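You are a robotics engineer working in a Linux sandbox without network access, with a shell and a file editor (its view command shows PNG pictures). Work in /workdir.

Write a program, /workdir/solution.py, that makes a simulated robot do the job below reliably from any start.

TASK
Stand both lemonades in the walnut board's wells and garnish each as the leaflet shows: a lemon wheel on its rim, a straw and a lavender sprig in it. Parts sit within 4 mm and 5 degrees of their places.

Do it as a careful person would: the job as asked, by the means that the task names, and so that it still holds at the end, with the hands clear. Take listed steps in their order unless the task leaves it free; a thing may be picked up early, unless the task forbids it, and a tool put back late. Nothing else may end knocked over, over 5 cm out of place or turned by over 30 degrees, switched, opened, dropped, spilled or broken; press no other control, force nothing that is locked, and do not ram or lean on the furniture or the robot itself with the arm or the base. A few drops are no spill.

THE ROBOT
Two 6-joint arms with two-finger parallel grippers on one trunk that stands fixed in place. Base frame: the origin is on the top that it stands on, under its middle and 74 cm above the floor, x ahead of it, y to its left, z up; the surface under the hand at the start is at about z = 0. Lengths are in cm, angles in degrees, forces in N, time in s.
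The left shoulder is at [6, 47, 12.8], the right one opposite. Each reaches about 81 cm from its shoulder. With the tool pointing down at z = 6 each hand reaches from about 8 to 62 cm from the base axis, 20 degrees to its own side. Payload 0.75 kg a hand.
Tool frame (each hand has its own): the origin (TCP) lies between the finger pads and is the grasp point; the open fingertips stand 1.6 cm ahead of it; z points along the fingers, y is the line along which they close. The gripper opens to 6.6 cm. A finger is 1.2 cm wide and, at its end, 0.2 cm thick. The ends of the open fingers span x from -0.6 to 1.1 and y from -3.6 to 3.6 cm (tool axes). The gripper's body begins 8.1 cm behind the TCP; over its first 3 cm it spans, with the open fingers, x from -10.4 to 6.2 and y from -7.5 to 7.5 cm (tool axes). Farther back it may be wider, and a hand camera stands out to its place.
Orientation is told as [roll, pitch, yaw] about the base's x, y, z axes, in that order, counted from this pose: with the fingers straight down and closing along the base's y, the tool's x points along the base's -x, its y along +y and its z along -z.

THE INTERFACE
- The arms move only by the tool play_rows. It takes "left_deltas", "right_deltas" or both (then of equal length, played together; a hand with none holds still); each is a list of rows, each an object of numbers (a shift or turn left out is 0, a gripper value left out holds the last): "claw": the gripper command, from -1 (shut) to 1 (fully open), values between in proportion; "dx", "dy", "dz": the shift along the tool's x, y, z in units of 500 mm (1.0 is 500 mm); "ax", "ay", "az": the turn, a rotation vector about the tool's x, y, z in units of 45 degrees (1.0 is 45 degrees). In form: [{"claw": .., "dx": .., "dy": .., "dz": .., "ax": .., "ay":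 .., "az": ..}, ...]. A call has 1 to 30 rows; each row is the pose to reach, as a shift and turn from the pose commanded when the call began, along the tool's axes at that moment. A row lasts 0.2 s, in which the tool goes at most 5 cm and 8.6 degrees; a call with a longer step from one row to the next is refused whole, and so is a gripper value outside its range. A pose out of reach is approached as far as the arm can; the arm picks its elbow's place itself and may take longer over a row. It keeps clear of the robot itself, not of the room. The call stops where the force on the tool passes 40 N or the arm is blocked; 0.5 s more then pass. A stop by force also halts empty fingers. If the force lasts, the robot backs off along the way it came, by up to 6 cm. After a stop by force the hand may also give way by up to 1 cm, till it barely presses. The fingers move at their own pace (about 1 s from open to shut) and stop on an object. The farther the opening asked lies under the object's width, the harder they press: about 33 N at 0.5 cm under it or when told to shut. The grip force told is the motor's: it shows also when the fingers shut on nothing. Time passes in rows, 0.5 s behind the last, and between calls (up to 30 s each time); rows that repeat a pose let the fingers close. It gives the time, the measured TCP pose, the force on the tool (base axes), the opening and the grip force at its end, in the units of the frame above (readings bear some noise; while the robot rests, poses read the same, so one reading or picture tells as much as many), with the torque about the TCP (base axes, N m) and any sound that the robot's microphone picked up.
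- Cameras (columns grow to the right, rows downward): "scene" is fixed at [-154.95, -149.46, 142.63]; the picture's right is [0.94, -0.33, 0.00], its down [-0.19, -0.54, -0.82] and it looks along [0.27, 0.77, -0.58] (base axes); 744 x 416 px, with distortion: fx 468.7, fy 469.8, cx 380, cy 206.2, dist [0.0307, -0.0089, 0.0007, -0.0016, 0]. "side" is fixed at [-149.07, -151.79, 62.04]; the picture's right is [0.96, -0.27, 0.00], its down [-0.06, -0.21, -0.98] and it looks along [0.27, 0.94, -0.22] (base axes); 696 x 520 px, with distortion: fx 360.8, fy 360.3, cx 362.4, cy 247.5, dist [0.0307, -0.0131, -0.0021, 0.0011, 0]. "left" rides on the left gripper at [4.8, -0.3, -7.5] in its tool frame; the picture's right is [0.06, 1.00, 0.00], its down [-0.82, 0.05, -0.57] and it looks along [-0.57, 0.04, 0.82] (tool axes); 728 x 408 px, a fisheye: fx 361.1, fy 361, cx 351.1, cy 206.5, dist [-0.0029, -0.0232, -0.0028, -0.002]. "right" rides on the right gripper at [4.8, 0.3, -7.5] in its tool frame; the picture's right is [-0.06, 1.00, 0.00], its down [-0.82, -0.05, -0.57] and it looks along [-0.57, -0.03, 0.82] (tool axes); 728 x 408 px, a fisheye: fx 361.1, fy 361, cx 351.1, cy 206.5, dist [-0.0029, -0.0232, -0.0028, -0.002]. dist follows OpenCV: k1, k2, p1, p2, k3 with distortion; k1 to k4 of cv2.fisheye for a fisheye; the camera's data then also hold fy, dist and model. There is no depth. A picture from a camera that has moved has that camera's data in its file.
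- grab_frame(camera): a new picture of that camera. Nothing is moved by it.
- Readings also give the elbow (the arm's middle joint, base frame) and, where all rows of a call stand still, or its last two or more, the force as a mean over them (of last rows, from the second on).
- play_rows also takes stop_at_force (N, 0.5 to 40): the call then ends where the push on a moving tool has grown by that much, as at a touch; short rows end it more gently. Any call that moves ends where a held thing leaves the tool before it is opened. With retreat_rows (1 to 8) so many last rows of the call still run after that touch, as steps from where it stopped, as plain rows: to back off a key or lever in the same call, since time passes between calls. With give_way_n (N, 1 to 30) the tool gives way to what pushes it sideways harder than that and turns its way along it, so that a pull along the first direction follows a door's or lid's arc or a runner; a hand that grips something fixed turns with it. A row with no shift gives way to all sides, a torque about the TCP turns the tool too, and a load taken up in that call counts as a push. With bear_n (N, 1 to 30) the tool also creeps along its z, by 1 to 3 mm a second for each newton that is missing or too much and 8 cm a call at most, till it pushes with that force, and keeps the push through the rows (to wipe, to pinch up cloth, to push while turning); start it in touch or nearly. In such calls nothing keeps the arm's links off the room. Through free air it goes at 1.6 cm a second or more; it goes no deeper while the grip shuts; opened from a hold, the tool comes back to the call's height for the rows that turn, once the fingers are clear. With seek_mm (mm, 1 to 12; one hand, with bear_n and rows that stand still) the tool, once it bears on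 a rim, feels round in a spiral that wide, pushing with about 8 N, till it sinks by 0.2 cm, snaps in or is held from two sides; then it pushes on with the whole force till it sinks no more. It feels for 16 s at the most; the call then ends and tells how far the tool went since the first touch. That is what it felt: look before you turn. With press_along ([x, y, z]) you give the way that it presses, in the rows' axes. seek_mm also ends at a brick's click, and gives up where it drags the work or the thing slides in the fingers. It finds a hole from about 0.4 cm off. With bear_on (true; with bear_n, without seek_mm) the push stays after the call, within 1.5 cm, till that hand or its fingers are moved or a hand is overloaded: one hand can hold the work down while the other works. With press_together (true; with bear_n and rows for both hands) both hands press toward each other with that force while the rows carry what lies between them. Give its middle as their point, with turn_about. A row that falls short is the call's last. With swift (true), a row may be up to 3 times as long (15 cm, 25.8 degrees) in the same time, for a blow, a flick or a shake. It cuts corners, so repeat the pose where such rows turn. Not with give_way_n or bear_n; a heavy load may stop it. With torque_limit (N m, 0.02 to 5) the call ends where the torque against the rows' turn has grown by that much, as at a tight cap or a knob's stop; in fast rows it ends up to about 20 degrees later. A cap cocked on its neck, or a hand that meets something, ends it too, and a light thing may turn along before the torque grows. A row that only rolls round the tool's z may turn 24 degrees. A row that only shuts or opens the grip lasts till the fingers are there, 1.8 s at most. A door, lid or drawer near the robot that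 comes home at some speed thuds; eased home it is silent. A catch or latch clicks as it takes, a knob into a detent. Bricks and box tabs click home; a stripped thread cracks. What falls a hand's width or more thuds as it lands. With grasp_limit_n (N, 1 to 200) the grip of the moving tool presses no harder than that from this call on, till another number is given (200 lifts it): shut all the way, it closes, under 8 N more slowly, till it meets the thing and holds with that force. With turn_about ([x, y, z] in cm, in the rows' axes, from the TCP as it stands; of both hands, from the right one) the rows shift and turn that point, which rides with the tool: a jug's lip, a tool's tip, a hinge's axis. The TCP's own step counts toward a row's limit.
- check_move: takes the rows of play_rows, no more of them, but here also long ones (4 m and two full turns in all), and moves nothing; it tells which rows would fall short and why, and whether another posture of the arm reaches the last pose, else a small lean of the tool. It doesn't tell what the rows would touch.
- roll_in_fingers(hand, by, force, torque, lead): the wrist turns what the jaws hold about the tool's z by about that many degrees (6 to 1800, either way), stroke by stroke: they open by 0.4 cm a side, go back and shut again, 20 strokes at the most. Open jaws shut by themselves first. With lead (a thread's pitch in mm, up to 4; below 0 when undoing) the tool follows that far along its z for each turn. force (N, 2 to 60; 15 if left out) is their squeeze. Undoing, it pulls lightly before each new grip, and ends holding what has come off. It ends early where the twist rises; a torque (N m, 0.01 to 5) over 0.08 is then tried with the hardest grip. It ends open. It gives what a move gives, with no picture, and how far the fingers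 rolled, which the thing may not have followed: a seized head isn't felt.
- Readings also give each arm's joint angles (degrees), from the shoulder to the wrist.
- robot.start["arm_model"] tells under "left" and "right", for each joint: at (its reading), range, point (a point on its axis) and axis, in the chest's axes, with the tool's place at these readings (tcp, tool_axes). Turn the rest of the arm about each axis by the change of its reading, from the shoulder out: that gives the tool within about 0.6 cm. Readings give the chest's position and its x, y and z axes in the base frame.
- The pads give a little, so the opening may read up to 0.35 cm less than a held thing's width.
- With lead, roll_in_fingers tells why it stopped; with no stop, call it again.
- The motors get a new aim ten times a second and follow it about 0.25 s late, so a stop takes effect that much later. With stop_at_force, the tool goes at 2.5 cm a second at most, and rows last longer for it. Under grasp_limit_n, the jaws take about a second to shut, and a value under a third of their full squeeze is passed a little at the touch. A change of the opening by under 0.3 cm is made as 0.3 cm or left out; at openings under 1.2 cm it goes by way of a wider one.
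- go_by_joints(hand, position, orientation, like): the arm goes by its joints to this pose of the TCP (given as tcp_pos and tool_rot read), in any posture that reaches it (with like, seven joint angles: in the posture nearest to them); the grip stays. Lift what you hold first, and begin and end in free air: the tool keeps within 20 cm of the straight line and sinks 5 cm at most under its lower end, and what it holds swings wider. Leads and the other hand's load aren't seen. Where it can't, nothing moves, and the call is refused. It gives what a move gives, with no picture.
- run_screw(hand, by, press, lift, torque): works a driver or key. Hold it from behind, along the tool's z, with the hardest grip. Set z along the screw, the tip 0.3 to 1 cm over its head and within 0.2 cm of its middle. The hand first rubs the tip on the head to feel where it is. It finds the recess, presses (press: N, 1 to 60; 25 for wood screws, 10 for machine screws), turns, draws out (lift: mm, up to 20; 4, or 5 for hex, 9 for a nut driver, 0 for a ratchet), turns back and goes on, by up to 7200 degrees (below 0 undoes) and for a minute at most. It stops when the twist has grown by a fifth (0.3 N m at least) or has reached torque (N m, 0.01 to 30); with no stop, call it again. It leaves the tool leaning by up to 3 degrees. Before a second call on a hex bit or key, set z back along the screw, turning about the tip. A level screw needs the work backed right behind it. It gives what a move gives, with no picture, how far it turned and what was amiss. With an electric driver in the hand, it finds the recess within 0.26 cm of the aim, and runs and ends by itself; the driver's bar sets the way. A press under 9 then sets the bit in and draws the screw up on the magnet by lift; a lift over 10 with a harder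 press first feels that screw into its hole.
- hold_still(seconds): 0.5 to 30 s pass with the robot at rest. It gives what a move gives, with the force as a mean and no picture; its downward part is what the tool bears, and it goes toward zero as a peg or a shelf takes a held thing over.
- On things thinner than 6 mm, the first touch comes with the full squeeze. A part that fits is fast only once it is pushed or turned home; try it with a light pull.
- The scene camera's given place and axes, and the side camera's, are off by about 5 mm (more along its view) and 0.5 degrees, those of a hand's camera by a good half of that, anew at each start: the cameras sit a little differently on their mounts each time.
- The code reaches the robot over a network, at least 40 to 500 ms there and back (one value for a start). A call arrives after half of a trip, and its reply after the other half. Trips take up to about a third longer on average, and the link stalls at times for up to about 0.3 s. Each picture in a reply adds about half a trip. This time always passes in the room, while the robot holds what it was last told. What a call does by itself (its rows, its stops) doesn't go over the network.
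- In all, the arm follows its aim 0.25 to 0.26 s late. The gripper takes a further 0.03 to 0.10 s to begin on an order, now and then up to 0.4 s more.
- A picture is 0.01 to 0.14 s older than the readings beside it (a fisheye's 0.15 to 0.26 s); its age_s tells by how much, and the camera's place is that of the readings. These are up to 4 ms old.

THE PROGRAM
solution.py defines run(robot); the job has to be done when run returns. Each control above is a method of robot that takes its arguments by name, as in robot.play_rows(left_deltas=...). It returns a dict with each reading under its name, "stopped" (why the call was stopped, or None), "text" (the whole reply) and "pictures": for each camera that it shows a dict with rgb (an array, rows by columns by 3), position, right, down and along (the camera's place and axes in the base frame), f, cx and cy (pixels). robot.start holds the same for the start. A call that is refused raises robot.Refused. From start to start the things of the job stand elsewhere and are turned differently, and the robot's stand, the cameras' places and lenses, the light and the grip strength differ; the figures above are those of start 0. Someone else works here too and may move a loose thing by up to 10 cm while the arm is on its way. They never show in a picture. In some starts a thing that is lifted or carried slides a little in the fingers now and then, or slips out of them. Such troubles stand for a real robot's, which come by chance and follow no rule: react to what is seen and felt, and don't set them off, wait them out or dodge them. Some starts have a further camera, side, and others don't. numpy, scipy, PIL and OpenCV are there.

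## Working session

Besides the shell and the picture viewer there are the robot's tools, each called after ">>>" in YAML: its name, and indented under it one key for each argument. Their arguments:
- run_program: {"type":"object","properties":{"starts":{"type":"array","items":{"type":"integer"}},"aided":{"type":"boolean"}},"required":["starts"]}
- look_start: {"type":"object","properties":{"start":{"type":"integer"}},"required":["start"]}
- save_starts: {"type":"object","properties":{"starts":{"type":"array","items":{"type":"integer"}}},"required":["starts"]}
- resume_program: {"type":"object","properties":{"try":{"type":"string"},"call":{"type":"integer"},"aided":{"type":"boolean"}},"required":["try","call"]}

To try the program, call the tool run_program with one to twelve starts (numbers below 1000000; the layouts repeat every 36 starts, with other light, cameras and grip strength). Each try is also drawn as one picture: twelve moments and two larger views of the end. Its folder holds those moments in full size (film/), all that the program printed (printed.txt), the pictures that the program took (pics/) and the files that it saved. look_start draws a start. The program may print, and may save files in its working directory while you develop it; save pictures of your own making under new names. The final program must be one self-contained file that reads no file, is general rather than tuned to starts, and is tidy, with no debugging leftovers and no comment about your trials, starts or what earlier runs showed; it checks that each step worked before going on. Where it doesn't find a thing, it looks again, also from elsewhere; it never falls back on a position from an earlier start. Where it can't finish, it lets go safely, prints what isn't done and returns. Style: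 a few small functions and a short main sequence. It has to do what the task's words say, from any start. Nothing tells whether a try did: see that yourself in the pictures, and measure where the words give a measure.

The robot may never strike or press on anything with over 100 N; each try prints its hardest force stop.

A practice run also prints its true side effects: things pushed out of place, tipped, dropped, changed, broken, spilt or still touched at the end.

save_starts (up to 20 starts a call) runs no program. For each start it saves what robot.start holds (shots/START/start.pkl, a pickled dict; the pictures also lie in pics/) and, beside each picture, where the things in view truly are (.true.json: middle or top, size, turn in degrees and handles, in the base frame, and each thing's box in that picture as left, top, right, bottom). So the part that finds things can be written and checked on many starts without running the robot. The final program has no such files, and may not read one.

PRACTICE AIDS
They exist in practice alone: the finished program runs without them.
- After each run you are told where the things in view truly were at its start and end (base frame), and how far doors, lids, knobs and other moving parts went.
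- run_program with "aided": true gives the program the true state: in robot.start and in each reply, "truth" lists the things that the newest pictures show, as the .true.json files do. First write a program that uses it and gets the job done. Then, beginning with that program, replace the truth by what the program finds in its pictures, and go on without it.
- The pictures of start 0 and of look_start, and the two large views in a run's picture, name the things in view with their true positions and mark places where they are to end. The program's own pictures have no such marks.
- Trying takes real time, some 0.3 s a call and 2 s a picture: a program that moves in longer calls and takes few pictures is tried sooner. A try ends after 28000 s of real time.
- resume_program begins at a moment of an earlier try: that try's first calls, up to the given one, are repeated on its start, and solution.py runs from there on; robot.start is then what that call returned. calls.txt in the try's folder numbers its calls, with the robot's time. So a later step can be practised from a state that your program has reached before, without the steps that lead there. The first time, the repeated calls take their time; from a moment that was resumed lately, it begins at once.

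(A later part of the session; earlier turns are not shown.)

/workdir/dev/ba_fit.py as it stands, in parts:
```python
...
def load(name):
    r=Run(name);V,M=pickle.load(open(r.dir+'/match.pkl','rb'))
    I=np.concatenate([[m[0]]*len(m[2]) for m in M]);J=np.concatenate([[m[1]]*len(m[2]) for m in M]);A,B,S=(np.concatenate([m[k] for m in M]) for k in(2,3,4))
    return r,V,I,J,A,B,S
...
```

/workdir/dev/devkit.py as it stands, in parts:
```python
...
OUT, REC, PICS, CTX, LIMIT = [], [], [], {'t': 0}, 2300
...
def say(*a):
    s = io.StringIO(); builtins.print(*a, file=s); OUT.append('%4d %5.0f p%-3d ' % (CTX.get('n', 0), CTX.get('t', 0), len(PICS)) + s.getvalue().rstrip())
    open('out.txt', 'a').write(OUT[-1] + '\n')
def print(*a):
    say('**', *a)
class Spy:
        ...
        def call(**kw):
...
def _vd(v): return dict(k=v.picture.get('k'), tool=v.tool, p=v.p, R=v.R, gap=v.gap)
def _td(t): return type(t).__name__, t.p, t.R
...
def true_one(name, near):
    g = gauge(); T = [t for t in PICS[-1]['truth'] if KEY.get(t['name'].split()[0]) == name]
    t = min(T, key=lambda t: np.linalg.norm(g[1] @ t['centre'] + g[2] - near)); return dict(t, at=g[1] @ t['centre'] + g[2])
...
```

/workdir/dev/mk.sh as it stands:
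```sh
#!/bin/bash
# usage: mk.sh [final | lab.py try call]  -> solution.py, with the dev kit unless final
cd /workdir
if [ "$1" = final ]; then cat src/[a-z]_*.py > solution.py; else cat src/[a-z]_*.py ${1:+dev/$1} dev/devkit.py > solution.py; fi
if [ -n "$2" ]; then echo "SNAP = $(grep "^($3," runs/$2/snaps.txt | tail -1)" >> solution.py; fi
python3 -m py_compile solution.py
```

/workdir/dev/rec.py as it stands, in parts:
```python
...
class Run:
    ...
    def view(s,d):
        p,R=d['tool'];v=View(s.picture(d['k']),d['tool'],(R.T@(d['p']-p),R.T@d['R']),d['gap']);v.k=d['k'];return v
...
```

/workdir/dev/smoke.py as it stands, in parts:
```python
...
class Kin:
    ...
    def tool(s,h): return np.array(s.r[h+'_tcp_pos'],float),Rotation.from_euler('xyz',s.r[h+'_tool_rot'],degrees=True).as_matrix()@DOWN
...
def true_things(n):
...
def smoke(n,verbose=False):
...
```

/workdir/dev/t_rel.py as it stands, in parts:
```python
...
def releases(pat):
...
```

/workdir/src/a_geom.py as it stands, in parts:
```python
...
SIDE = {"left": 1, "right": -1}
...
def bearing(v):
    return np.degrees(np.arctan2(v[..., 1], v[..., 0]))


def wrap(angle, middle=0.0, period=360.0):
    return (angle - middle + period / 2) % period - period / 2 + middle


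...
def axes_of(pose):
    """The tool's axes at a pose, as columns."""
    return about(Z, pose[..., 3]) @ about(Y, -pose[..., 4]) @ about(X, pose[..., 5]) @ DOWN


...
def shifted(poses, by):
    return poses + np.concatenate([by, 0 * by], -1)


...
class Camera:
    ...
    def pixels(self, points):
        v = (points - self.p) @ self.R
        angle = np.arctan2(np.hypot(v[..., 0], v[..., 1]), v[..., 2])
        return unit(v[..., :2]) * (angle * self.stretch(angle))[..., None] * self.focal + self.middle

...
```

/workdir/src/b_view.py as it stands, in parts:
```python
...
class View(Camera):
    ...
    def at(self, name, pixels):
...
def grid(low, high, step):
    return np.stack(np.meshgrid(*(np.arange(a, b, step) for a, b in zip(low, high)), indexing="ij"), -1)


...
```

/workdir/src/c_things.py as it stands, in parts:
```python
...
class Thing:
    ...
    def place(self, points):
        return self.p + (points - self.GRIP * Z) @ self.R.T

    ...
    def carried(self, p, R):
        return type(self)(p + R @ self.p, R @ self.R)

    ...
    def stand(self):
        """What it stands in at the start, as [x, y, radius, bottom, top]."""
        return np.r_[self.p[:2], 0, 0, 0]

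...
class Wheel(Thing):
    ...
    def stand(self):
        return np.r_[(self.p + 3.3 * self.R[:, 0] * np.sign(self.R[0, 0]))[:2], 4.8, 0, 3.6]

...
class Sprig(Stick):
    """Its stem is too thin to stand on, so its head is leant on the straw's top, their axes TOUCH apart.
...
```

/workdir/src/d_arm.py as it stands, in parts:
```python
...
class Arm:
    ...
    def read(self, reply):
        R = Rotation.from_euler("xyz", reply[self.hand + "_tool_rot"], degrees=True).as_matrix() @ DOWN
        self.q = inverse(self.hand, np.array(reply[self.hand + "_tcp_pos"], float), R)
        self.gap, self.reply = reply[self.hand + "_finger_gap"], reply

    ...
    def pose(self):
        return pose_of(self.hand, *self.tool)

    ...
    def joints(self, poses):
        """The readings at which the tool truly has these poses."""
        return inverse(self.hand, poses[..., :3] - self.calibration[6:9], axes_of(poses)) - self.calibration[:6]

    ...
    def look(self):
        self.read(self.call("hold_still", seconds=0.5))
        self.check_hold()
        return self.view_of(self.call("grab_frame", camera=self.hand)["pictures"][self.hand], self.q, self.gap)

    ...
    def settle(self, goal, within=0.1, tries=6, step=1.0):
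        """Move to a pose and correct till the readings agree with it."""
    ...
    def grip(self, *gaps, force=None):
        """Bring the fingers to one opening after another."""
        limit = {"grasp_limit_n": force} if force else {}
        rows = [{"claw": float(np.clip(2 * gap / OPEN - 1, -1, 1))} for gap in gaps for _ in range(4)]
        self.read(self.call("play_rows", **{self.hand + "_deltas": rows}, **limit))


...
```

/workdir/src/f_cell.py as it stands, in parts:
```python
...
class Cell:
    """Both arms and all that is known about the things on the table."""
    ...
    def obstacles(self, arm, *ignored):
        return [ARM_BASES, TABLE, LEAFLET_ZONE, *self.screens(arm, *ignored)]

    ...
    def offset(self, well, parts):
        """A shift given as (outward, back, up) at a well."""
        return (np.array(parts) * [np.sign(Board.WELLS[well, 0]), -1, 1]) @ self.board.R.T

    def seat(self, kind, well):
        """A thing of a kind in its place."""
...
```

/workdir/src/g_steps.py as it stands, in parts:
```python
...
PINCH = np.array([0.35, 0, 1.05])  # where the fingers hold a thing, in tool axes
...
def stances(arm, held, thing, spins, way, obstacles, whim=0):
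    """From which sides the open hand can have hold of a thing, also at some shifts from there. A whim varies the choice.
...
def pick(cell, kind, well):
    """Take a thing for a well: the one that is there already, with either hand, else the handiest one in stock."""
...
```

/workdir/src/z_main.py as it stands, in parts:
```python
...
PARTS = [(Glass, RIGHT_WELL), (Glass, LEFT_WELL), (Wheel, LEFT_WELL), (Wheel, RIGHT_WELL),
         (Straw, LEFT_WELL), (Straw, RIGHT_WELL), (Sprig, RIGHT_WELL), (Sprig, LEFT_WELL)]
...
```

```bash
cd /workdir; cat > dev/t_side2.py <<'E'
exec(open('/workdir/dev/smoke.py').read().split("if __name__")[0])
PIT=(15,25,35,45,55)
for n in range(0,36,2):
    rob=Kin(pickle.load(open(f'/workdir/shots/{n}/start.pkl','rb')));cell=rob.cell=Cell(rob);cell.board,things=true_things(n);cell.stands=[t.stand()[None] for t in things]
    for h,a in cell.arms.items(): a.q=a.joints(np.array([19,38*SIDE[h],33,-50*SIDE[h],10,0.]))
    for k,w in PARTS[:6]: cell.placed[k,w]=cell.seat(k,w);cell.verdicts[k,w]=True
    s='%2d %4.0f %4.0f %4.0f'%(n,*cell.board.p[:2],bearing(cell.board.R[:,0]))
    for w in (1,0):
      for h,arm in list(cell.arms.items())[:1+w]:
        c=[]
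        for pitch in PIT:
            held=Sprig(PINCH,axes_of(np.array([0,0,0,0,pitch,0.])).T);best=' -'
            for dev in (0,10,20,30,40,50):
                st=stances(arm,held,cell.seat(Sprig,w),np.array([90+dev,90-dev,270+dev,270-dev]),cell.offset(w,Sprig.STAGES),cell.obstacles(arm))
                if st and st[0][0]<8: best='%2d'%dev;break
            c.append(best)
        s+=' | %s%d '%(h[0],w)+' '.join(c)
      cell.placed[Sprig,w]=cell.seat(Sprig,w)
    print(s)
E
python3 dev/t_side2.py; cat src/b_view.py
```

```text
 0   20   -0   86 | l1  -  -  - 40 20 | r1  -  - 30 20 10 | l0  -  - 30 20 10
 2   17   -1   94 | l1  -  -  - 50 40 | r1  - 50 20 10  0 | l0  -  - 40 30 20
 4   16    3   76 | l1  -  - 30 10 20 | r1  -  -  - 40 30 | l0  - 30  0  0  0
 6   16    2   90 | l1  -  - 50 30 30 | r1  -  - 50 30 20 | l0  - 40 20 10 10
 8   24    0  113 | l1  -  -  -  - 40 | r1  -  - 20  0  0 | l0  -  - 50 30 20
10   16    1   66 | l1  -  - 40 10 20 | r1  -  - 30 20 10 | l0  - 40 10  0  0
12   17    2   90 | l1  -  -  - 30 30 | r1  -  - 40 20 10 | l0  - 50 20 10 10
14   17    4   83 | l1  -  - 30 20 20 | r1  -  -  - 40 30 | l0  - 20 10  0  0
16   18    0   82 | l1  -  -  - 30 20 | r1  -  - 40 30 20 | l0  -  - 20 10  0
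18   20   -1   89 | l1  -  -  - 50 30 | r1  -  - 30 10 10 | l0  -  - 40 20 10
20   14   -3   94 | l1  -  -  -  - 50 | r1  - 30 10  0 10 | l0  -  - 50 40 30
22   18   -1   71 | l1  -  -  - 20 10 | r1  -  - 40 20 10 | l0  -  - 20  0  0
24   18   -1   94 | l1  -  -  - 50 40 | r1  - 50 20 10  0 | l0  -  - 40 30 20
26   24   -1  120 | l1  -  -  -  - 40 | r1  -  -  0  0  0 | l0  -  - 50 30 20
28   17    3   88 | l1  -  - 50 30 20 | r1  -  - 50 30 20 | l0  - 40 20 10  0
30   22   -2  103 | l1  -  -  -  - 50 | r1  - 40 10  0  0 | l0  -  -  - 40 30
32   17    0   72 | l1  -  - 50 20 20 | r1  -  - 40 20 10 | l0  - 50 10  0  0
34   22    1   88 | l1  -  -  - 40 20 | r1  -  - 40 20 10 | l0  -  - 30 10  0


# ---------------------------------------------------------------- pictures

# A finger in tool axes, y counted from its pad: the edges that the hand's camera sees, and its hull.
FINGER_EDGES = np.array([[1.71, 2.17, -2.78], [0.86, 0.03, 1.70], [-0.13, -0.01, 1.58], [-2.42, 0.64, -4.70]])
FINGER_HULL = np.vstack([FINGER_EDGES, [[2.3, 2.7, -5.0], [2.15, 2.65, -3.5], [2.15, 0.6, -3.5], [1.8, 3.2, -6.5],
                                        [-2.9, 0.7, -6.2], [-2.0, 3.4, -7.0], [1.5, 0.6, -7.0]]])
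# Hues as ranges of log(red / green) and of log(green / blue) in white light.
HUES = {"walnut": (0.12, 0.55, 0.05, 0.5), "lemon": (-0.1, 0.25, 0.55, 3.0), "copper": (0.32, 0.9, 0.3, 1.3),
        "drink": (0.18, 1.0, -1.0, -0.15), "bloom": (-0.05, 0.32, -1.0, -0.15), "leaf": (-0.6, -0.03, 0.08, 0.9)}


def finger_points(points, gap):
    """Points of both fingers at an opening."""
    return ((points + Y * gap / 2) * np.array([[[1, 1, 1]], [[1, -1, 1]]])).reshape(-1, 3)


def sample(image, pixels):
    return map_coordinates(image, [pixels[..., 1], pixels[..., 0]], order=1, mode="nearest")


class View(Camera):
    """A hand camera's picture with its colour maps and the part of it that the fingers leave free."""
    lag = np.zeros(6)  # how far the thing to be measured was off its present pose when the picture was taken

    def __init__(self, picture, tool, mount, gap):
        super().__init__(picture, *mount)
        hidden = np.zeros(self.size[::-1], np.uint8)
        for hull in finger_points(FINGER_HULL, gap).reshape(2, -1, 3):
            pixels = self.pixels(np.linspace(hull[:, None], hull[None], 5).reshape(-1, 3))
            cv2.fillConvexPoly(hidden, cv2.convexHull(pixels.astype(np.int32)), 1)
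        self.free = 1 - cv2.dilate(hidden, np.ones((7, 7)))
        self.tool, self.gap, self.p, self.R = tool, gap, tool[0] + tool[1] @ mount[0], tool[1] @ mount[1]
        rgb = picture["rgb"].astype(np.float32) + 6
        grey = (rgb.min(2) > 80) & (rgb.max(2) < np.minimum(255, 1.35 * rgb.min(2)))
        if grey.sum() > 500:
            rgb /= np.median(rgb[grey] / rgb[grey].mean(1, keepdims=True), 0)
        red, green, blue = np.log(cv2.GaussianBlur(rgb, (0, 0), 0.7)).transpose(2, 0, 1)
        self.maps = {"light": np.log(rgb.mean(2)), "blue": rgb[..., 2] / 255, "red": red - green, "yellow": green - blue}

    def at(self, name, pixels):
        if name in self.maps:
            return sample(self.maps[name], pixels)
        red, yellow = self.at("red", pixels), self.at("yellow", pixels)
        if name == "warm":
            return red + yellow
        limits = HUES[name]
        inside = np.min([red - limits[0], limits[1] - red, yellow - limits[2], limits[3] - yellow], 0)
        return np.clip(0.5 + inside / 0.1, 0, 1)

    def shows(self, pixels):
        return self.holds(pixels) & (sample(self.free, pixels) > 0)

    def moved(self, change):
        """This view with the camera shifted and turned about the TCP."""
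        other, D, (p, R) = copy(self), turn(change[3:]), self.tool
        other.tool, other.p, other.R = (p + change[:3], D @ R), p + change[:3] + D @ (self.p - p), D @ self.R
        return other


def probe(view, thing, curve, steps):
    """Look across one curve of a thing's outline.

    Gives, for its points in view: where they are, how their pixels move across the curve with them,
    the curve's normals in the picture, and how much each step along these looks like the edge.
    """
    points, along, outward, response = curve
    points = thing.place(points)
    shown = view.shows(view.pixels(points))
    points, along, outward = points[shown], along[shown] @ thing.R.T, outward[shown] @ thing.R.T
    pixels = view.pixels(points)
    slopes = (view.pixels(points[:, None] + 0.01 * np.eye(3)) - pixels[:, None]) / 0.01
    normals = unit(np.einsum("ni,nij->nj", along, slopes))[:, ::-1] * [1, -1]
    normals *= np.sign(np.einsum("ni,nij,nj->n", outward, slopes, normals))[:, None]
    slopes = dot(slopes, normals[:, None])

    def spots(offset):
        return pixels[:, None] + (steps + offset)[..., None] * normals[:, None]

    strength = response(lambda name, d=0: view.at(name, spots(d)), np.linalg.norm(slopes, axis=1, keepdims=True))
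    return points, slopes, normals, np.maximum(strength, 0) * view.shows(spots(0))


def find_edges(view, thing, reach):
    """Seek a thing's outline in a picture, within reach of where it ought to be.

    Gives the outline's points in view, their slopes, how many pixels outward their edges lie
    (nan where there is none), and the number of each point's curve.
    """
    steps = np.linspace(-1, 1, 49) * max(2.5, reach * view.focal[0] / np.linalg.norm(thing.p - view.p))
    parts = [probe(view, thing, curve, steps) for curve in thing.outline(thing.local(view.p))]
    points, slopes, normals, strength = map(np.concatenate, zip(*parts))
    strength = gaussian_filter1d(strength, max(0.5, 0.4 / (steps[1] - steps[0])), axis=1)
    crests = np.sqrt(np.minimum(strength, 4)) * (strength > 1) * (strength == maximum_filter1d(strength, 3, axis=1))
    crests[:, [0, -1]] = 0
    shifts = (np.linspace(0, 1, 9)[:, None, None] * ring(32)[:, :2]).reshape(-1, 2)
    index = np.rint((normals @ shifts.T + 1) * 24).astype(int)
    votes = np.take_along_axis(gaussian_filter1d(crests, 2.5, axis=1), index, 1).sum(0) * (1 - 0.3 * dot(shifts, shifts))
    crests *= np.exp(-((np.arange(49) - index[:, [np.argmax(votes)]]) / 14) ** 2)
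    gaps = np.where(crests.max(1) > 0.05, steps[np.argmax(crests, 1)], np.nan)
    return points, slopes, gaps, np.repeat(range(len(parts)), [len(part[0]) for part in parts])


def spread(shift, angle):
    """How far something may be off its pose: along x, y and z, then about them."""
    return np.r_[np.broadcast_to(shift, 3), np.broadcast_to(angle, 3)] + 1e-4


FIXED, STRAY = spread(0, 0), spread(0.15, 0.25)  # a view to go by, and one from another posture


def measure(views, things, spreads, reaches=(0.8, 0.4, 0.15, 0.08)):
    """Shift and turn views and things, within their spreads, till the outlines lie on the pictures' edges.

    The result has the moved views and things, their covariance, and for each view and thing how many
    points of the outline are in view (shown) and how many lie on an edge (hits).
    """
    n, spreads = len(views), np.concatenate(spreads)
    x = np.zeros(len(spreads))
    for reach in reaches:
        moved = [item.moved(change) for item, change in zip([*views, *things], x.reshape(-1, 6))]
        rows, notes = [], []
        for i, j in product(range(n), range(n, len(moved))):
            points, slopes, gaps, curves = find_edges(moved[i], moved[j].moved(moved[i].lag * (j == n)), reach)
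            row = np.zeros((len(points), len(moved), 6))
            for k, centre, sign in ((i, moved[i].tool[0], -1), (j, moved[j].p, 1)):
                row[:, k] = sign * np.c_[slopes, np.radians(np.cross(points - centre, slopes))]
            pair, scale = i * len(things) + j - n, np.linalg.norm(slopes, axis=1)
            rows.append(row.reshape(len(points), len(x)))
            notes.append(np.c_[gaps, np.hypot(0.4, moved[j].FUZZ * scale), 0.2 * reach * scale, 10 * pair + curves])
        gaps, error, slack, curves = np.vstack(notes).T
        found, pairs = ~np.isnan(gaps), (curves // 10).astype(int)
        step, covariance, misses = solve(np.vstack(rows)[found], gaps[found], error[found], slack[found],
                                         curves[found], x, spreads)
        x = x + step
    moved = [item.moved(change) for item, change in zip([*views, *things], x.reshape(-1, 6))]
    shown, hits = (np.bincount(chosen, minlength=n * len(things)).reshape(n, -1)
                   for chosen in (pairs, pairs[found][np.abs(misses) < 2 * error[found]]))
    return SimpleNamespace(views=moved[:n], things=moved[n:], covariance=covariance, shown=shown, hits=hits)


def quality(fit, thing=0, views=slice(None)):
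    """About the share of a thing's outline that a measurement found in some of its views."""
    return fit.hits[views, thing].sum() / (fit.shown[views, thing].sum() + 30)


def solve(slopes, gaps, error, slack, curves, x, spreads):
    """One robust step of measure. Blur and glare may make each curve as a whole seem a little wider or thinner."""
    member = curves[:, None] == np.unique(curves)
    A, prior = np.c_[slopes, member], np.r_[spreads, np.full(member.shape[1], 0.5)] ** -2
    x, misses = np.pad(x, (0, member.shape[1])), np.zeros(len(gaps))
    trust = 1 / (error ** 2 * np.maximum(1, member @ member.sum(0) / 20))
    for _ in range(6):
        weight = trust / (1 + (misses / np.maximum(error, slack)) ** 2) ** 1.5
        covariance = np.linalg.inv(A.T * weight @ A + np.diag(prior))
        step = covariance @ (A.T @ (weight * gaps) - prior * x)
        misses = gaps - A @ step
    return step[:len(spreads)], covariance[:len(spreads), :len(spreads)], misses


def grid(low, high, step):
    return np.stack(np.meshgrid(*(np.arange(a, b, step) for a, b in zip(low, high)), indexing="ij"), -1)


def peaks(score, cells, count, apart):
    """The best cells of a score, no two of them close together."""
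    score, cells, best = score.ravel().copy(), cells.reshape(score.size, -1), []
    while len(best) < count and score.max() > 0:
        best.append(cells[np.argmax(score)])
        score[np.linalg.norm(cells[:, :2] - best[-1][:2], axis=1) < apart] = 0
    return best
```

```bash
cd /workdir; cat > /tmp/a.py <<'E'
exec(open('/workdir/dev/t_rel.py').read().split("if __name__")[0])
ims=[]
for o in releases('043_start[13][14]'):
    if o.r['call'] in (1341,1016): ims.append(cv2.imread(o.R.files[o.r['k']])[::-1,::-1])
cv2.imwrite('/tmp/v.png',np.vstack(ims))
E
python3 /tmp/a.py; grep -n "ADVANCE Sprig" runs/043_start11/out.txt runs/043_start1/out.txt | cut -c1-100
```

```text
runs/043_start11/out.txt:167: 738  1134 p152 ADVANCE Sprig 1 {}
runs/043_start11/out.txt:177: 764  1174 p157 ADVANCE Sprig 1 {}
runs/043_start11/out.txt:193: 837  1303 p174 ADVANCE Sprig 0 {}
runs/043_start11/out.txt:203: 864  1348 p179 ADVANCE Sprig 0 {}
runs/043_start11/out.txt:237: 973  1544 p204 ADVANCE Sprig 1 {'Spr1': 0}
runs/043_start11/out.txt:251:1018  1608 p216 ADVANCE Sprig 1 {}
runs/043_start11/out.txt:269:1109  1782 p236 ADVANCE Sprig 1 {'Spr1': 0}
runs/043_start11/out.txt:283:1160  1860 p248 ADVANCE Sprig 1 {}
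runs/043_start11/out.txt:300:1231  1982 p265 ADVANCE Sprig 0 {'Spr0': 0}
runs/043_start11/out.txt:314:1280  2052 p277 ADVANCE Sprig 0 {}
runs/043_start1/out.txt:211: 795  1332 p167 ADVANCE Sprig 1 {}
runs/043_start1/out.txt:221: 821  1378 p172 ADVANCE Sprig 1 {}
runs/043_start1/out.txt:238: 900  1532 p190 ADVANCE Sprig 0 {}
runs/043_start1/out.txt:248: 927  1584 p195 ADVANCE Sprig 0 {}
runs/043_start1/out.txt:266:1008  1741 p215 ADVANCE Sprig 0 {'Spr0': 0}
runs/043_start1/out.txt:280:1058  1837 p227 ADVANCE Sprig 0 {}
runs/043_start1/out.txt:298:1146  2005 p247 ADVANCE Sprig 0 {'Spr0': 0}
runs/043_start1/out.txt:312:1196  2089 p259 ADVANCE Sprig 0 {}
runs/043_start1/out.txt:330:1289  2275 p279 ADVANCE Sprig 0 {'Spr0': 0}
```

View /tmp/v.png

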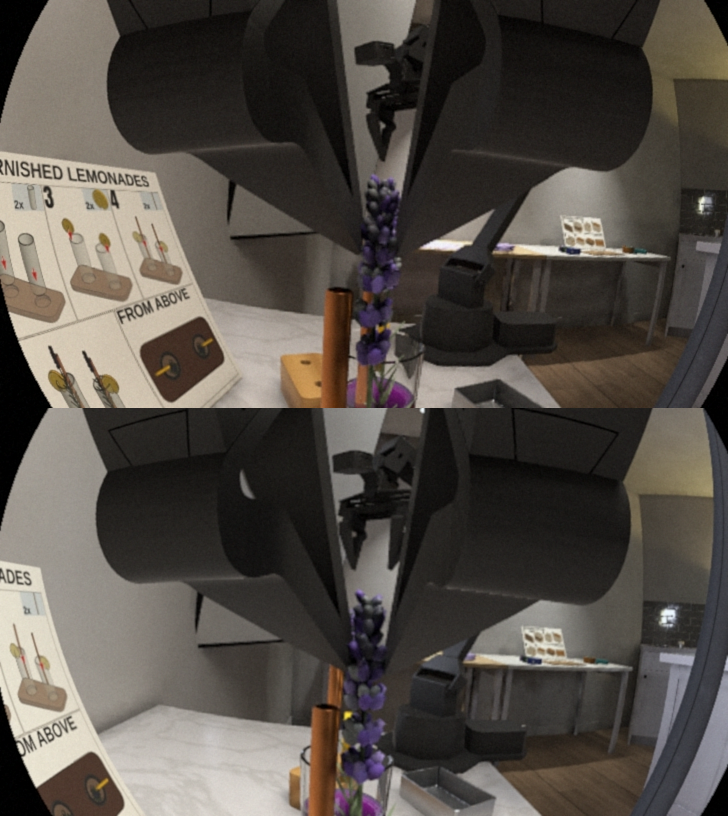

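```bash
cd /workdir; cat > dev/lab9.py <<'E'


def _stances(arm, held, thing, spins, way, obstacles, whim=0, _old=stances):
    if spins is not Sprig.SIDES: return _old(arm, held, thing, spins, way, obstacles, whim)
    out = []
    for dev in (0, 8, 16, 24, 32, 40, 48):
        out += [(c + 0.3 * dev, t) for c, t in _old(arm, held, thing, np.array([270 + dev, 270 - dev]), way, obstacles, whim)]
    return sorted(out, key=lambda x: x[0])[:3]
stances = _stances
Sprig.DROP = 0.2


def across(held, view):
    cells = grid((-1.5, -1.3), (1.5, 1.3), 0.02)
    points = held.place(19.3 * Z) + cells[..., :1] * Y + cells[..., 1:] * held.R[:, 2]
    px = view.pixels(view.tool[0] + points @ view.tool[1].T)
    w = view.at('bloom', px).mean(1); w = np.maximum(w - 0.15, 0)
    pts = held.place(16.9 * Z) + cells[..., :1] * Y + 0.4 * cells[..., 1:] * held.R[:, 2]
    c = view.at('copper', view.pixels(view.tool[0] + pts @ view.tool[1].T)).mean(1) > 0.4
    return w @ cells[:, 0, 0] / w.sum(), (cells[c, 0, 0].min() + cells[c, 0, 0].max()) / 2 if c.any() else np.nan


def lab(cell):
    arm = cell.arms['left']; well = LAB_WELL
    pick(cell, Sprig, well)
    def experiment(cell, arm):
        held, t = arm.held, arm.held.carried(*arm.tool); p0, R0 = arm.tool; pose0 = arm.pose
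        reach = cell.placed[Straw, well].place(20 * Z) - t.place(0 * Z)
        say('dev', wrap(arm.pose[3] - bearing(reach)), 'pose', arm.pose, 'lean', np.degrees(t.R[:2, 2]))
        REC.append(dict(tag='cage', views=[], held=_td(held), log=[]));log = REC[-1]['log']
        arm.held = None
        def see(text):
            v = arm.look(); a, s = across(held, v); c = (arm.tool[0] - p0) @ R0[:, 1]; T = true_one('Sprig', t.place(11 * Z)); S = true_one('Straw', t.place(11 * Z))
            log.append(dict(_vd(v), text=text, t=CTX['t']))
            say(f'{text:8s} gap {arm.gap:.2f} N {arm.reply["left_gripper_force"]:.1f} hand {c:5.2f} head {a:5.2f} abs {a + c:5.2f} straw {s + c:5.2f} | {T["centre"]} t{T["tilt"]} y{T["yaw"]} | {S["centre"]} t{S["tilt"]}')
            return T['tilt']
        see('held')
        arm.grip(1.35); see('first'); arm.call('hold_still', seconds=3); see('later')
        arm.grip(1.75); see('open'); arm.call('hold_still', seconds=3); see('later')
        for c in (0.06, 0.12, 0.18, 0.24, 0.3, 0.2, 0.1, 0, -0.06, -0.12, -0.18, -0.24, -0.3, -0.2, -0.1, 0):
            arm.grip(1.35)
            arm.settle(shifted(pose0, c * R0[:, 1]), 0.04, tries=3, step=0.3); see('snug')
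            arm.grip(1.75); see('open'); arm.call('hold_still', seconds=3)
            if see('later') > 6: break
        arm.held = held
    globals()['let_go'] = experiment
    place(cell, arm, well)
LAB_WELL = 0
E
dev/mk.sh lab9.py 043_start11 837
```

```text
(no output)
```

>>> resume_program:
  try: "043_start11"
  call: 837
  aided: true

```text
start 11: the program ran to its end; ended at 1677 s after 285 calls; force stops 0; side effects: none; picture: runs/044_start11/film.png
truly, at the start (base frame, cm): walnut serving board middle [19.7, 0.0, 0.9], turned -94.0 degrees; slim lemonade glass middle [11.9, 25.0, 7.5], turned -88.0 degrees; slit lemon wheel middle [0.8, -17.5, 3.2], turned 22.0 degrees; copper straw middle [25.4, -19.2, 10.6], turned -61.0 degrees; cut lavender sprig middle [31.0, 16.6, 11.2], turned -86.0 degrees; slim lemonade glass middle [0.8, 26.1, 7.5], turned -109.0 degrees; slit lemon wheel middle [2.9, -22.7, 3.2], turned 22.0 degrees; copper straw middle [28.1, -24.2, 10.6], turned -61.0 degrees; cut lavender sprig middle [20.4, 29.9, 11.2], turned -103.0 degrees; leaflet middle [47.7, -5.3, 13.3], turned -93.0 degrees; bamboo straw holder middle [26.7, -21.7, 2.5], turned -61.0 degrees; white bud vase middle [30.2, 19.0, 3.5], turned -85.0 degrees; white bud vase middle [19.9, 32.4, 3.5], turned -101.0 degrees; steel garnish dish middle [5.0, -18.9, 1.8], turned -68.0 degrees
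truly, at the end (base frame, cm): walnut serving board middle [19.7, 0.0, 0.9], turned -94.0 degrees; slim lemonade glass middle [20.0, 5.9, 8.3], turned -87.0 degrees; slit lemon wheel middle [20.2, 8.6, 15.4], turned 86.0 degrees; copper straw middle [20.2, -5.4, 12.0], turned -41.0 degrees; cut lavender sprig middle [18.9, -5.4, 13.5], turned -115.0 degrees; slim lemonade glass middle [19.5, -6.1, 8.3], turned -94.0 degrees; slit lemon wheel middle [19.2, -8.7, 15.4], turned 87.0 degrees; copper straw middle [20.6, 5.4, 12.0], turned -28.0 degrees; cut lavender sprig middle [19.4, 5.6, 13.5], turned -50.0 degrees; white bud vase middle [30.2, 19.0, 3.5], turned -85.0 degrees; leaflet middle [47.7, -5.3, 13.3], turned -93.0 degrees; white bud vase middle [19.9, 32.4, 3.5], turned -101.0 degrees; bamboo straw holder middle [26.7, -21.7, 2.5], turned -61.0 degrees; steel garnish dish middle [5.0, -18.9, 1.8], turned -68.0 degrees
```

```bash
cd /workdir; sed -n '/risks/,$p' runs/044_start11/out.txt | grep -v "settle" | cut -c1-170; grep "grip 0" runs/044_start11/out.txt
```

```text
 922  1445 p20    risks [1.3, 2.0, 1.2, 2.1, 2.6, 0.9, 0.9]
 922  1445 p20  dev -1.921460614129387 pose [ 19.28   5.84  24.48 -10.72  53.31   0.23] lean [ 1.62 -0.25]
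 924  1447 p21  held     gap 1.00 N 2.4 hand -0.01 head  0.03 abs  0.02 straw  0.08 | [19.3, 5.6, 13.5] t2 y-50.0 | [20.6, 5.4, 12.0] t0
 927  1449 p22  first    gap 1.30 N 0.1 hand -0.03 head  0.05 abs  0.02 straw  0.08 | [19.4, 5.6, 13.5] t2 y-50.0 | [20.6, 5.4, 12.0] t0
 930  1454 p23  later    gap 1.30 N 0.0 hand -0.04 head  0.06 abs  0.03 straw  0.10 | [19.4, 5.6, 13.5] t2 y-50.0 | [20.6, 5.4, 12.0] t0
 933  1456 p24  open     gap 1.71 N 0.0 hand -0.05 head  0.08 abs  0.03 straw  0.09 | [19.4, 5.6, 13.5] t2 y-50.0 | [20.6, 5.4, 12.0] t0
 936  1461 p25  later    gap 1.71 N 0.1 hand -0.05 head  0.09 abs  0.05 straw  0.10 | [19.4, 5.6, 13.5] t2 y-50.0 | [20.6, 5.4, 12.0] t0
 942  1469 p26  snug     gap 1.30 N 0.1 hand  0.10 head -0.06 abs  0.04 straw  0.07 | [19.4, 5.6, 13.5] t2 y-50.0 | [20.6, 5.4, 12.0] t0
 945  1471 p27  open     gap 1.71 N 0.1 hand  0.11 head -0.04 abs  0.06 straw  0.09 | [19.4, 5.6, 13.5] t2 y-50.0 | [20.6, 5.4, 12.0] t0
 948  1476 p28  later    gap 1.71 N 0.0 hand  0.10 head -0.02 abs  0.07 straw  0.10 | [19.4, 5.6, 13.5] t2 y-50.0 | [20.6, 5.4, 12.0] t0
 954  1482 p29  snug     gap 1.30 N 0.0 hand  0.04 head  0.07 abs  0.11 straw  0.11 | [19.4, 5.6, 13.5] t2 y-50.0 | [20.6, 5.4, 12.0] t0
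 957  1485 p30  open     gap 1.71 N 0.1 hand  0.05 head  0.08 abs  0.13 straw  0.12 | [19.4, 5.6, 13.5] t2 y-50.0 | [20.6, 5.4, 12.0] t0
 960  1490 p31  later    gap 1.71 N 0.1 hand  0.06 head  0.08 abs  0.14 straw  0.13 | [19.4, 5.6, 13.5] t2 y-50.0 | [20.6, 5.4, 12.0] t0
 966  1496 p32  snug     gap 1.30 N 0.1 hand  0.24 head  0.00 abs  0.24 straw -0.05 | [19.4, 5.7, 13.5] t2 y-50.0 | [20.6, 5.4, 12.0] t0
 969  1499 p33  open     gap 1.71 N 0.0 hand  0.25 head  0.18 abs  0.43 straw  0.05 | [19.5, 5.9, 13.5] t3 y-50.0 | [20.6, 5.4, 12.0] t0
 972  1504 p34  later    gap 1.71 N 0.1 hand  0.27 head  0.19 abs  0.46 straw  0.08 | [19.5, 5.9, 13.5] t3 y-50.0 | [20.6, 5.4, 12.0] t0
 977  1509 p35  snug     gap 1.30 N 0.0 hand  0.23 head  0.07 abs  0.30 straw -0.01 | [19.5, 5.7, 13.5] t2 y-50.0 | [20.7, 5.3, 12.0] t0
 980  1512 p36  open     gap 1.71 N 0.1 hand  0.25 head  0.23 abs  0.47 straw  0.11 | [19.5, 5.8, 13.5] t3 y-50.0 | [20.6, 5.4, 12.0] t0
 983  1516 p37  later    gap 1.71 N 0.0 hand  0.25 head  0.24 abs  0.49 straw  0.11 | [19.5, 5.9, 13.5] t3 y-50.0 | [20.6, 5.4, 12.0] t0
 987  1520 p38  snug     gap 1.30 N 0.1 hand  0.29 head  0.06 abs  0.35 straw  0.01 | [19.4, 5.8, 13.5] t2 y-50.0 | [20.6, 5.4, 12.0] t0
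 990  1523 p39  open     gap 1.71 N 0.0 hand  0.28 head  0.22 abs  0.51 straw  0.09 | [19.5, 5.9, 13.5] t3 y-50.0 | [20.6, 5.4, 12.0] t0
 993  1528 p40  later    gap 1.71 N 0.0 hand  0.29 head  0.23 abs  0.51 straw  0.11 | [19.5, 5.9, 13.5] t3 y-50.0 | [20.6, 5.4, 12.0] t0
 999  1534 p41  snug     gap 1.30 N 0.1 hand  0.07 head  0.11 abs  0.18 straw  0.09 | [19.4, 5.7, 13.5] t2 y-50.0 | [20.6, 5.4, 12.0] t0
1002  1537 p42  open     gap 1.71 N 0.0 hand  0.08 head  0.08 abs  0.16 straw  0.11 | [19.4, 5.7, 13.5] t2 y-50.0 | [20.6, 5.4, 12.0] t0
1005  1542 p43  later    gap 1.71 N 0.1 hand  0.09 head  0.09 abs  0.18 straw  0.11 | [19.4, 5.7, 13.5] t2 y-50.0 | [20.6, 5.4, 12.0] t0
1011  1548 p44  snug     gap 1.30 N 0.1 hand  0.00 head  0.07 abs  0.07 straw  0.08 | [19.4, 5.6, 13.5] t2 y-50.0 | [20.6, 5.4, 12.0] t0
1014  1550 p45  open     gap 1.71 N 0.1 hand  0.02 head  0.05 abs  0.07 straw  0.08 | [19.4, 5.6, 13.5] t2 y-50.0 | [20.6, 5.4, 12.0] t0
1017  1555 p46  later    gap 1.71 N 0.0 hand  0.05 head  0.02 abs  0.07 straw  0.09 | [19.4, 5.6, 13.5] t2 y-50.0 | [20.6, 5.4, 12.0] t0
1023  1561 p47  snug     gap 1.27 N 0.1 hand -0.01 head  0.04 abs  0.03 straw  0.05 | [19.4, 5.6, 13.5] t2 y-50.0 | [20.6, 5.4, 12.0] t0
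1026  1564 p48  open     gap 1.77 N 0.2 hand -0.01 head  0.05 abs  0.04 straw  0.05 | [19.4, 5.6, 13.5] t2 y-50.0 | [20.6, 5.4, 12.0] t0
1029  1569 p49  later    gap 1.77 N 0.1 hand -0.02 head  0.07 abs  0.05 straw  0.05 | [19.4, 5.6, 13.5] t2 y-50.0 | [20.6, 5.4, 12.0] t0
1035  1576 p50  snug     gap 1.36 N 0.0 hand -0.07 head  0.08 abs  0.01 straw  0.07 | [19.4, 5.6, 13.5] t2 y-50.0 | [20.6, 5.4, 12.0] t0
1038  1578 p51  open     gap 1.77 N 0.1 hand -0.07 head  0.10 abs  0.03 straw  0.08 | [19.4, 5.6, 13.5] t2 y-50.0 | [20.6, 5.4, 12.0] t0
1041  1583 p52  later    gap 1.77 N 0.0 hand -0.07 head  0.10 abs  0.02 straw  0.09 | [19.4, 5.6, 13.5] t2 y-50.0 | [20.6, 5.4, 12.0] t0
1047  1590 p53  snug     gap 1.36 N 0.1 hand -0.19 head  0.16 abs -0.03 straw  0.07 | [19.4, 5.5, 13.5] t2 y-50.0 | [20.6, 5.4, 12.0] t0
1050  1592 p54  open     gap 1.77 N 0.0 hand -0.18 head  0.16 abs -0.01 straw  0.08 | [19.4, 5.5, 13.5] t2 y-50.0 | [20.6, 5.4, 12.0] t0
1053  1597 p55  later    gap 1.77 N 0.0 hand -0.18 head  0.15 abs -0.03 straw  0.08 | [19.4, 5.5, 13.5] t2 y-50.0 | [20.6, 5.4, 12.0] t0
1059  1604 p56  snug     gap 1.36 N 0.0 hand -0.20 head  0.12 abs -0.09 straw  0.08 | [19.4, 5.5, 13.5] t2 y-50.0 | [20.6, 5.4, 12.0] t0
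1062  1606 p57  open     gap 1.77 N 0.1 hand -0.20 head  0.13 abs -0.07 straw  0.07 | [19.4, 5.5, 13.5] t2 y-50.0 | [20.6, 5.4, 12.0] t0
1065  1611 p58  later    gap 1.77 N 0.0 hand -0.18 head  0.09 abs -0.09 straw  0.07 | [19.4, 5.5, 13.5] t2 y-50.0 | [20.6, 5.4, 12.0] t0
1070  1616 p59  snug     gap 1.36 N 0.0 hand -0.27 head  0.14 abs -0.13 straw  0.04 | [19.4, 5.5, 13.5] t2 y-50.0 | [20.6, 5.4, 12.0] t0
1073  1618 p60  open     gap 1.77 N 0.0 hand -0.26 head  0.15 abs -0.12 straw  0.05 | [19.4, 5.5, 13.5] t2 y-50.0 | [20.6, 5.4, 12.0] t0
1076  1623 p61  later    gap 1.77 N 0.1 hand -0.29 head  0.17 abs -0.12 straw  0.06 | [19.4, 5.5, 13.5] t2 y-50.0 | [20.6, 5.4, 12.0] t0
1080  1627 p62  snug     gap 1.36 N 0.1 hand -0.29 head  0.16 abs -0.13 straw  0.04 | [19.4, 5.5, 13.5] t2 y-50.0 | [20.6, 5.4, 12.0] t0
1083  1630 p63  open     gap 1.77 N 0.0 hand -0.32 head  0.17 abs -0.14 straw  0.06 | [19.4, 5.5, 13.5] t2 y-50.0 | [20.6, 5.4, 12.0] t0
1086  1634 p64  later    gap 1.77 N 0.1 hand -0.32 head  0.18 abs -0.13 straw  0.04 | [19.4, 5.5, 13.5] t2 y-50.0 | [20.6, 5.4, 12.0] t0
1092  1641 p65  snug     gap 1.36 N 0.1 hand -0.17 head -0.02 abs -0.18 straw  0.00 | [19.4, 5.5, 13.5] t2 y-50.0 | [20.6, 5.4, 12.0] t0
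1095  1643 p66  open     gap 1.77 N 0.0 hand -0.15 head -0.02 abs -0.17 straw  0.02 | [19.4, 5.5, 13.5] t2 y-50.0 | [20.6, 5.4, 12.0] t0
1098  1648 p67  later    gap 1.77 N 0.1 hand -0.14 head -0.03 abs -0.17 straw  0.01 | [19.4, 5.5, 13.5] t2 y-50.0 | [20.6, 5.4, 12.0] t0
1104  1655 p68  snug     gap 1.36 N 0.0 hand -0.06 head  0.01 abs -0.05 straw  0.06 | [19.4, 5.5, 13.5] t2 y-50.0 | [20.6, 5.4, 12.0] t0
1107  1658 p69  open     gap 1.77 N 0.0 hand -0.06 head  0.01 abs -0.05 straw  0.07 | [19.4, 5.5, 13.5] t2 y-50.0 | [20.6, 5.4, 12.0] t0
1110  1663 p70  later    gap 1.77 N 0.1 hand -0.07 head  0.01 abs -0.06 straw  0.08 | [19.4, 5.5, 13.5] t2 y-50.0 | [20.6, 5.4, 12.0] t0
1116  1669 p71  snug     gap 1.36 N 0.0 hand  0.01 head -0.05 abs -0.04 straw  0.08 | [19.4, 5.6, 13.5] t2 y-50.0 | [20.6, 5.4, 12.0] t0
1119  1672 p72  open     gap 1.77 N 0.0 hand  0.03 head -0.07 abs -0.04 straw  0.08 | [19.4, 5.6, 13.5] t2 y-50.0 | [20.6, 5.4, 12.0] t0
1122  1676 p73  later    gap 1.77 N 0.1 hand  0.04 head -0.08 abs -0.03 straw  0.08 | [19.4, 5.6, 13.5] t2 y-50.0 | [20.6, 5.4, 12.0] t0
1122  1676 p73  JOB END
1122  1676 p73  real 523 s cpu 12
 864  1341 p7     grip 0 left [ 21.56  26.41  21.5  -67.31  31.69   6.65] F [0.0, -1.2, -0.1] gap 1.02 N 2.0
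```

```bash
cd /workdir; for k in Wheel Straw Glass; do echo $k; for f in runs/043_start*/out.txt; do awk -v k=$k '/ADVANCE/{cur=$5} /grip 0 /{ if(cur==k) printf "%s/%s ", $NF, $(NF-2)}' $f; echo -n "| "; done; echo; done; cat runs/043_start20/printed.txt | tail -5; ls runs/043_start20; grep -n -i "broke\|crack\|sound" runs/043_start20/calls.txt runs/043_start20/out.txt | head; grep "grip 0" runs/043_start20/out.txt | tail -5
```

```text
Wheel
4.9/0.61 8.1/0.61 | 12.2/0.6 12.5/0.6 | 6.1/0.56 5.2/0.51 | 10.9/0.62 5.1/0.66 | 7.7/0.55 7.0/0.47 | 6.1/0.55 4.6/0.42 | 6.1/0.42 6.4/0.45 | 10.0/0.63 10.9/0.59 | 5.9/0.53 6.6/0.53 | 7.1/0.43 6.8/0.63 | 5.9/0.51 5.4/0.51 | 5.5/0.55 6.7/0.63 | 
Straw
19.3/0.68 17.5/0.68 | 18.9/0.68 19.4/0.68 | 21.6/0.67 21.7/0.68 | 16.6/0.7 15.6/0.66 | 26.3/0.66 24.0/0.66 | 23.7/0.65 11.2/0.7 26.1/0.68 | 25.8/0.67 22.8/0.67 | 16.9/0.66 15.9/0.7 2.2/1.08 19.0/0.66 | 25.8/0.66 18.3/0.66 5.9/0.9 18.7/0.66 16.4/0.68 | 27.8/0.66 20.4/0.69 | 22.9/0.62 25.9/0.66 | 21.2/0.67 21.6/0.67 20.2/0.67 | 
Glass
24.2/5.54 23.7/5.51 | 22.8/5.59 22.9/5.61 | 26.9/5.55 27.3/5.58 | 21.4/5.62 21.2/5.54 | 32.8/5.58 33.1/5.54 | 31.2/5.6 31.2/5.6 | 32.5/5.6 32.6/5.57 | 21.5/5.53 21.8/5.6 | 32.8/5.58 32.5/5.56 | 32.6/5.54 32.9/5.54 | 31.1/5.58 31.0/5.5 | 25.0/5.55 24.8/5.51 | 
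calls.txt
film
film.png
out.txt
pics
printed.txt
rec.pkl
snaps.txt
solution.py
 743  1217 p164   grip 0 left [ 24.77   5.06  21.72 -74.37  25.55   4.85] F [0.4, 0.4, -0.4] gap 0.94 N 4.7
 854  1414 p189   grip 0 right [ 19.11 -11.7   23.47  72.58  54.37  24.87] F [0.4, -0.5, 0.2] gap 0.82 N 25.0
 972  1604 p218   grip 0 left [ 20.45  22.48  21.33 -77.79  27.46  14.23] F [0.4, -1.3, 0.4] gap 0.86 N 22.2
1087  1802 p244   grip 0 left [ 17.26   0.82  24.45 -30.44  34.82  -1.88] F [0.1, 1.5, -0.2] gap 0.74 N 22.4
1257  2115 p284   grip 0 left [ 13.49   2.56  24.25 -23.89  46.26  -2.64] F [0.2, -0.1, 0.0] gap 0.94 N 3.8
```

```bash
cd /workdir; grep -h "!!" runs/043_start*/out.txt | cut -c16-160 | sed -E 's/[0-9.]+/#/g' | sort | uniq -c | sort -rn | head; grep -B3 -A12 "not where it was" runs/043_start1/out.txt | cut -c1-200 | head -60
```

```text
     27  !! check_move
 553   914 p111   sight #37 Straw at [ 21.56 -34.53  10.56] tilt 0.42 | err [-0.16 -0.21 -0.04] true tilt 0 | q 24:44/90:96/62:96 sd 0.09 0.23
 554   917 p111    settle 1 [-0.09 -0.04 -0.04] [-0.13 -0.11 -0.05] F [-1.6, 1.1, -1.0]
 556   918 p112   sight #38 Straw at [ 21.37 -34.47  10.55] tilt 0.44 | err [-0.35 -0.16 -0.05] true tilt 0 | q 6:48/24:45/87:96/50:96 sd 0.10 0.23
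 558   922 p112 ** the straw is not where it was
 558   922 p112  RECOVER
 558   922 p112  SEARCH
 560   924 p112  FIND_BOARD
 565   935 p113  SURVEY
 577   951 p116 ADVANCE Straw 0 {}
 577   951 p116  PICK
 586   967 p118   sight #39 Straw at [ 23.3  -29.1   10.54] tilt 0.39 | err [-0.08 -0.1  -0.06] true tilt 0 | q 75:94/68:89 sd 0.11 0.26
 591   978 p119   sight #40 Straw at [ 23.24 -29.08  10.5 ] tilt 0.37 | err [-0.14 -0.07 -0.1 ] true tilt 0 | q 29:46/76:96/54:90 sd 0.10 0.26
 593   981 p119    settle 2 [-0.03 -0.02  0.03] [ 0.18  0.03 -0.21] F [0.4, 0.9, 0.6]
 595   982 p120   sight #41 Straw at [ 23.25 -29.03  10.52] tilt 0.39 | err [-0.13 -0.03 -0.08] true tilt 0 | q 34:49/30:46/76:96/53:90 sd 0.11 0.26
 596   985 p120    settle 1 [ 0.08 -0.01 -0.08] [-0.11 -0.02  0.1 ] F [0.7, 1.5, 0.4]
 598   986 p121   sight #42 Straw at [ 23.5  -29.07  10.5 ] tilt 0.37 | err [ 0.12 -0.07 -0.1 ] true tilt 0 | q 44:50/39:50/36:47/75:96/58:91 sd 0.11 0.26
--
 670  1117 p138  PICK
 681  1137 p140   sight #47 Straw at [ 25.43 -34.2   10.56] tilt 0.71 | err [ 3.71  0.12 -0.04] true tilt 0 | q 15:85/42:96 sd 0.22 0.34
 686  1146 p141   sight #48 Straw at [ 25.18 -34.31  10.6 ] tilt 1.74 | err [ 3.46  0.01 -0.  ] true tilt 0 | q 5:46/17:84/46:96 sd 0.09 0.28
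 688  1149 p141 ** the straw is not where it was
 688  1149 p141  RECOVER
 688  1149 p141  SEARCH
 690  1151 p141  FIND_BOARD
 695  1163 p142  SURVEY
 707  1181 p145 ADVANCE Straw 1 {}
 707  1181 p145  PICK
 716  1194 p147   sight #49 Straw at [ 21.69 -34.48  10.65] tilt 0.16 | err [-0.03 -0.17  0.05] true tilt 0 | q 82:96/68:90 sd 0.10 0.23
 721  1203 p148   sight #50 Straw at [ 21.69 -34.51  10.56] tilt 0.11 | err [-0.03 -0.19 -0.04] true tilt 0 | q 44:48/82:96/72:91 sd 0.09 0.24
 722  1206 p148    settle 1 [-0.06  0.12  0.08] [-0.25 -0.22  0.01] F [0.1, -0.5, 0.2]
 724  1207 p149   sight #51 Straw at [ 21.72 -34.37  10.52] tilt 0.04 | err [ 0.   -0.05 -0.08] true tilt 0 | q 48:48/47:48/84:96/69:93 sd 0.10 0.24
 725  1209 p149    settle 1 [-0.   -0.08 -0.11] [0.26 0.42 0.04] F [0.3, 0.3, -0.6]
 727  1210 p150   sight #52 Straw at [ 21.72 -34.34  10.55] tilt 0.11 | err [-0.   -0.03 -0.05] true tilt 0 | q 50:50/48:48/47:48/84:96/72:91 sd 0.10 0.24
```

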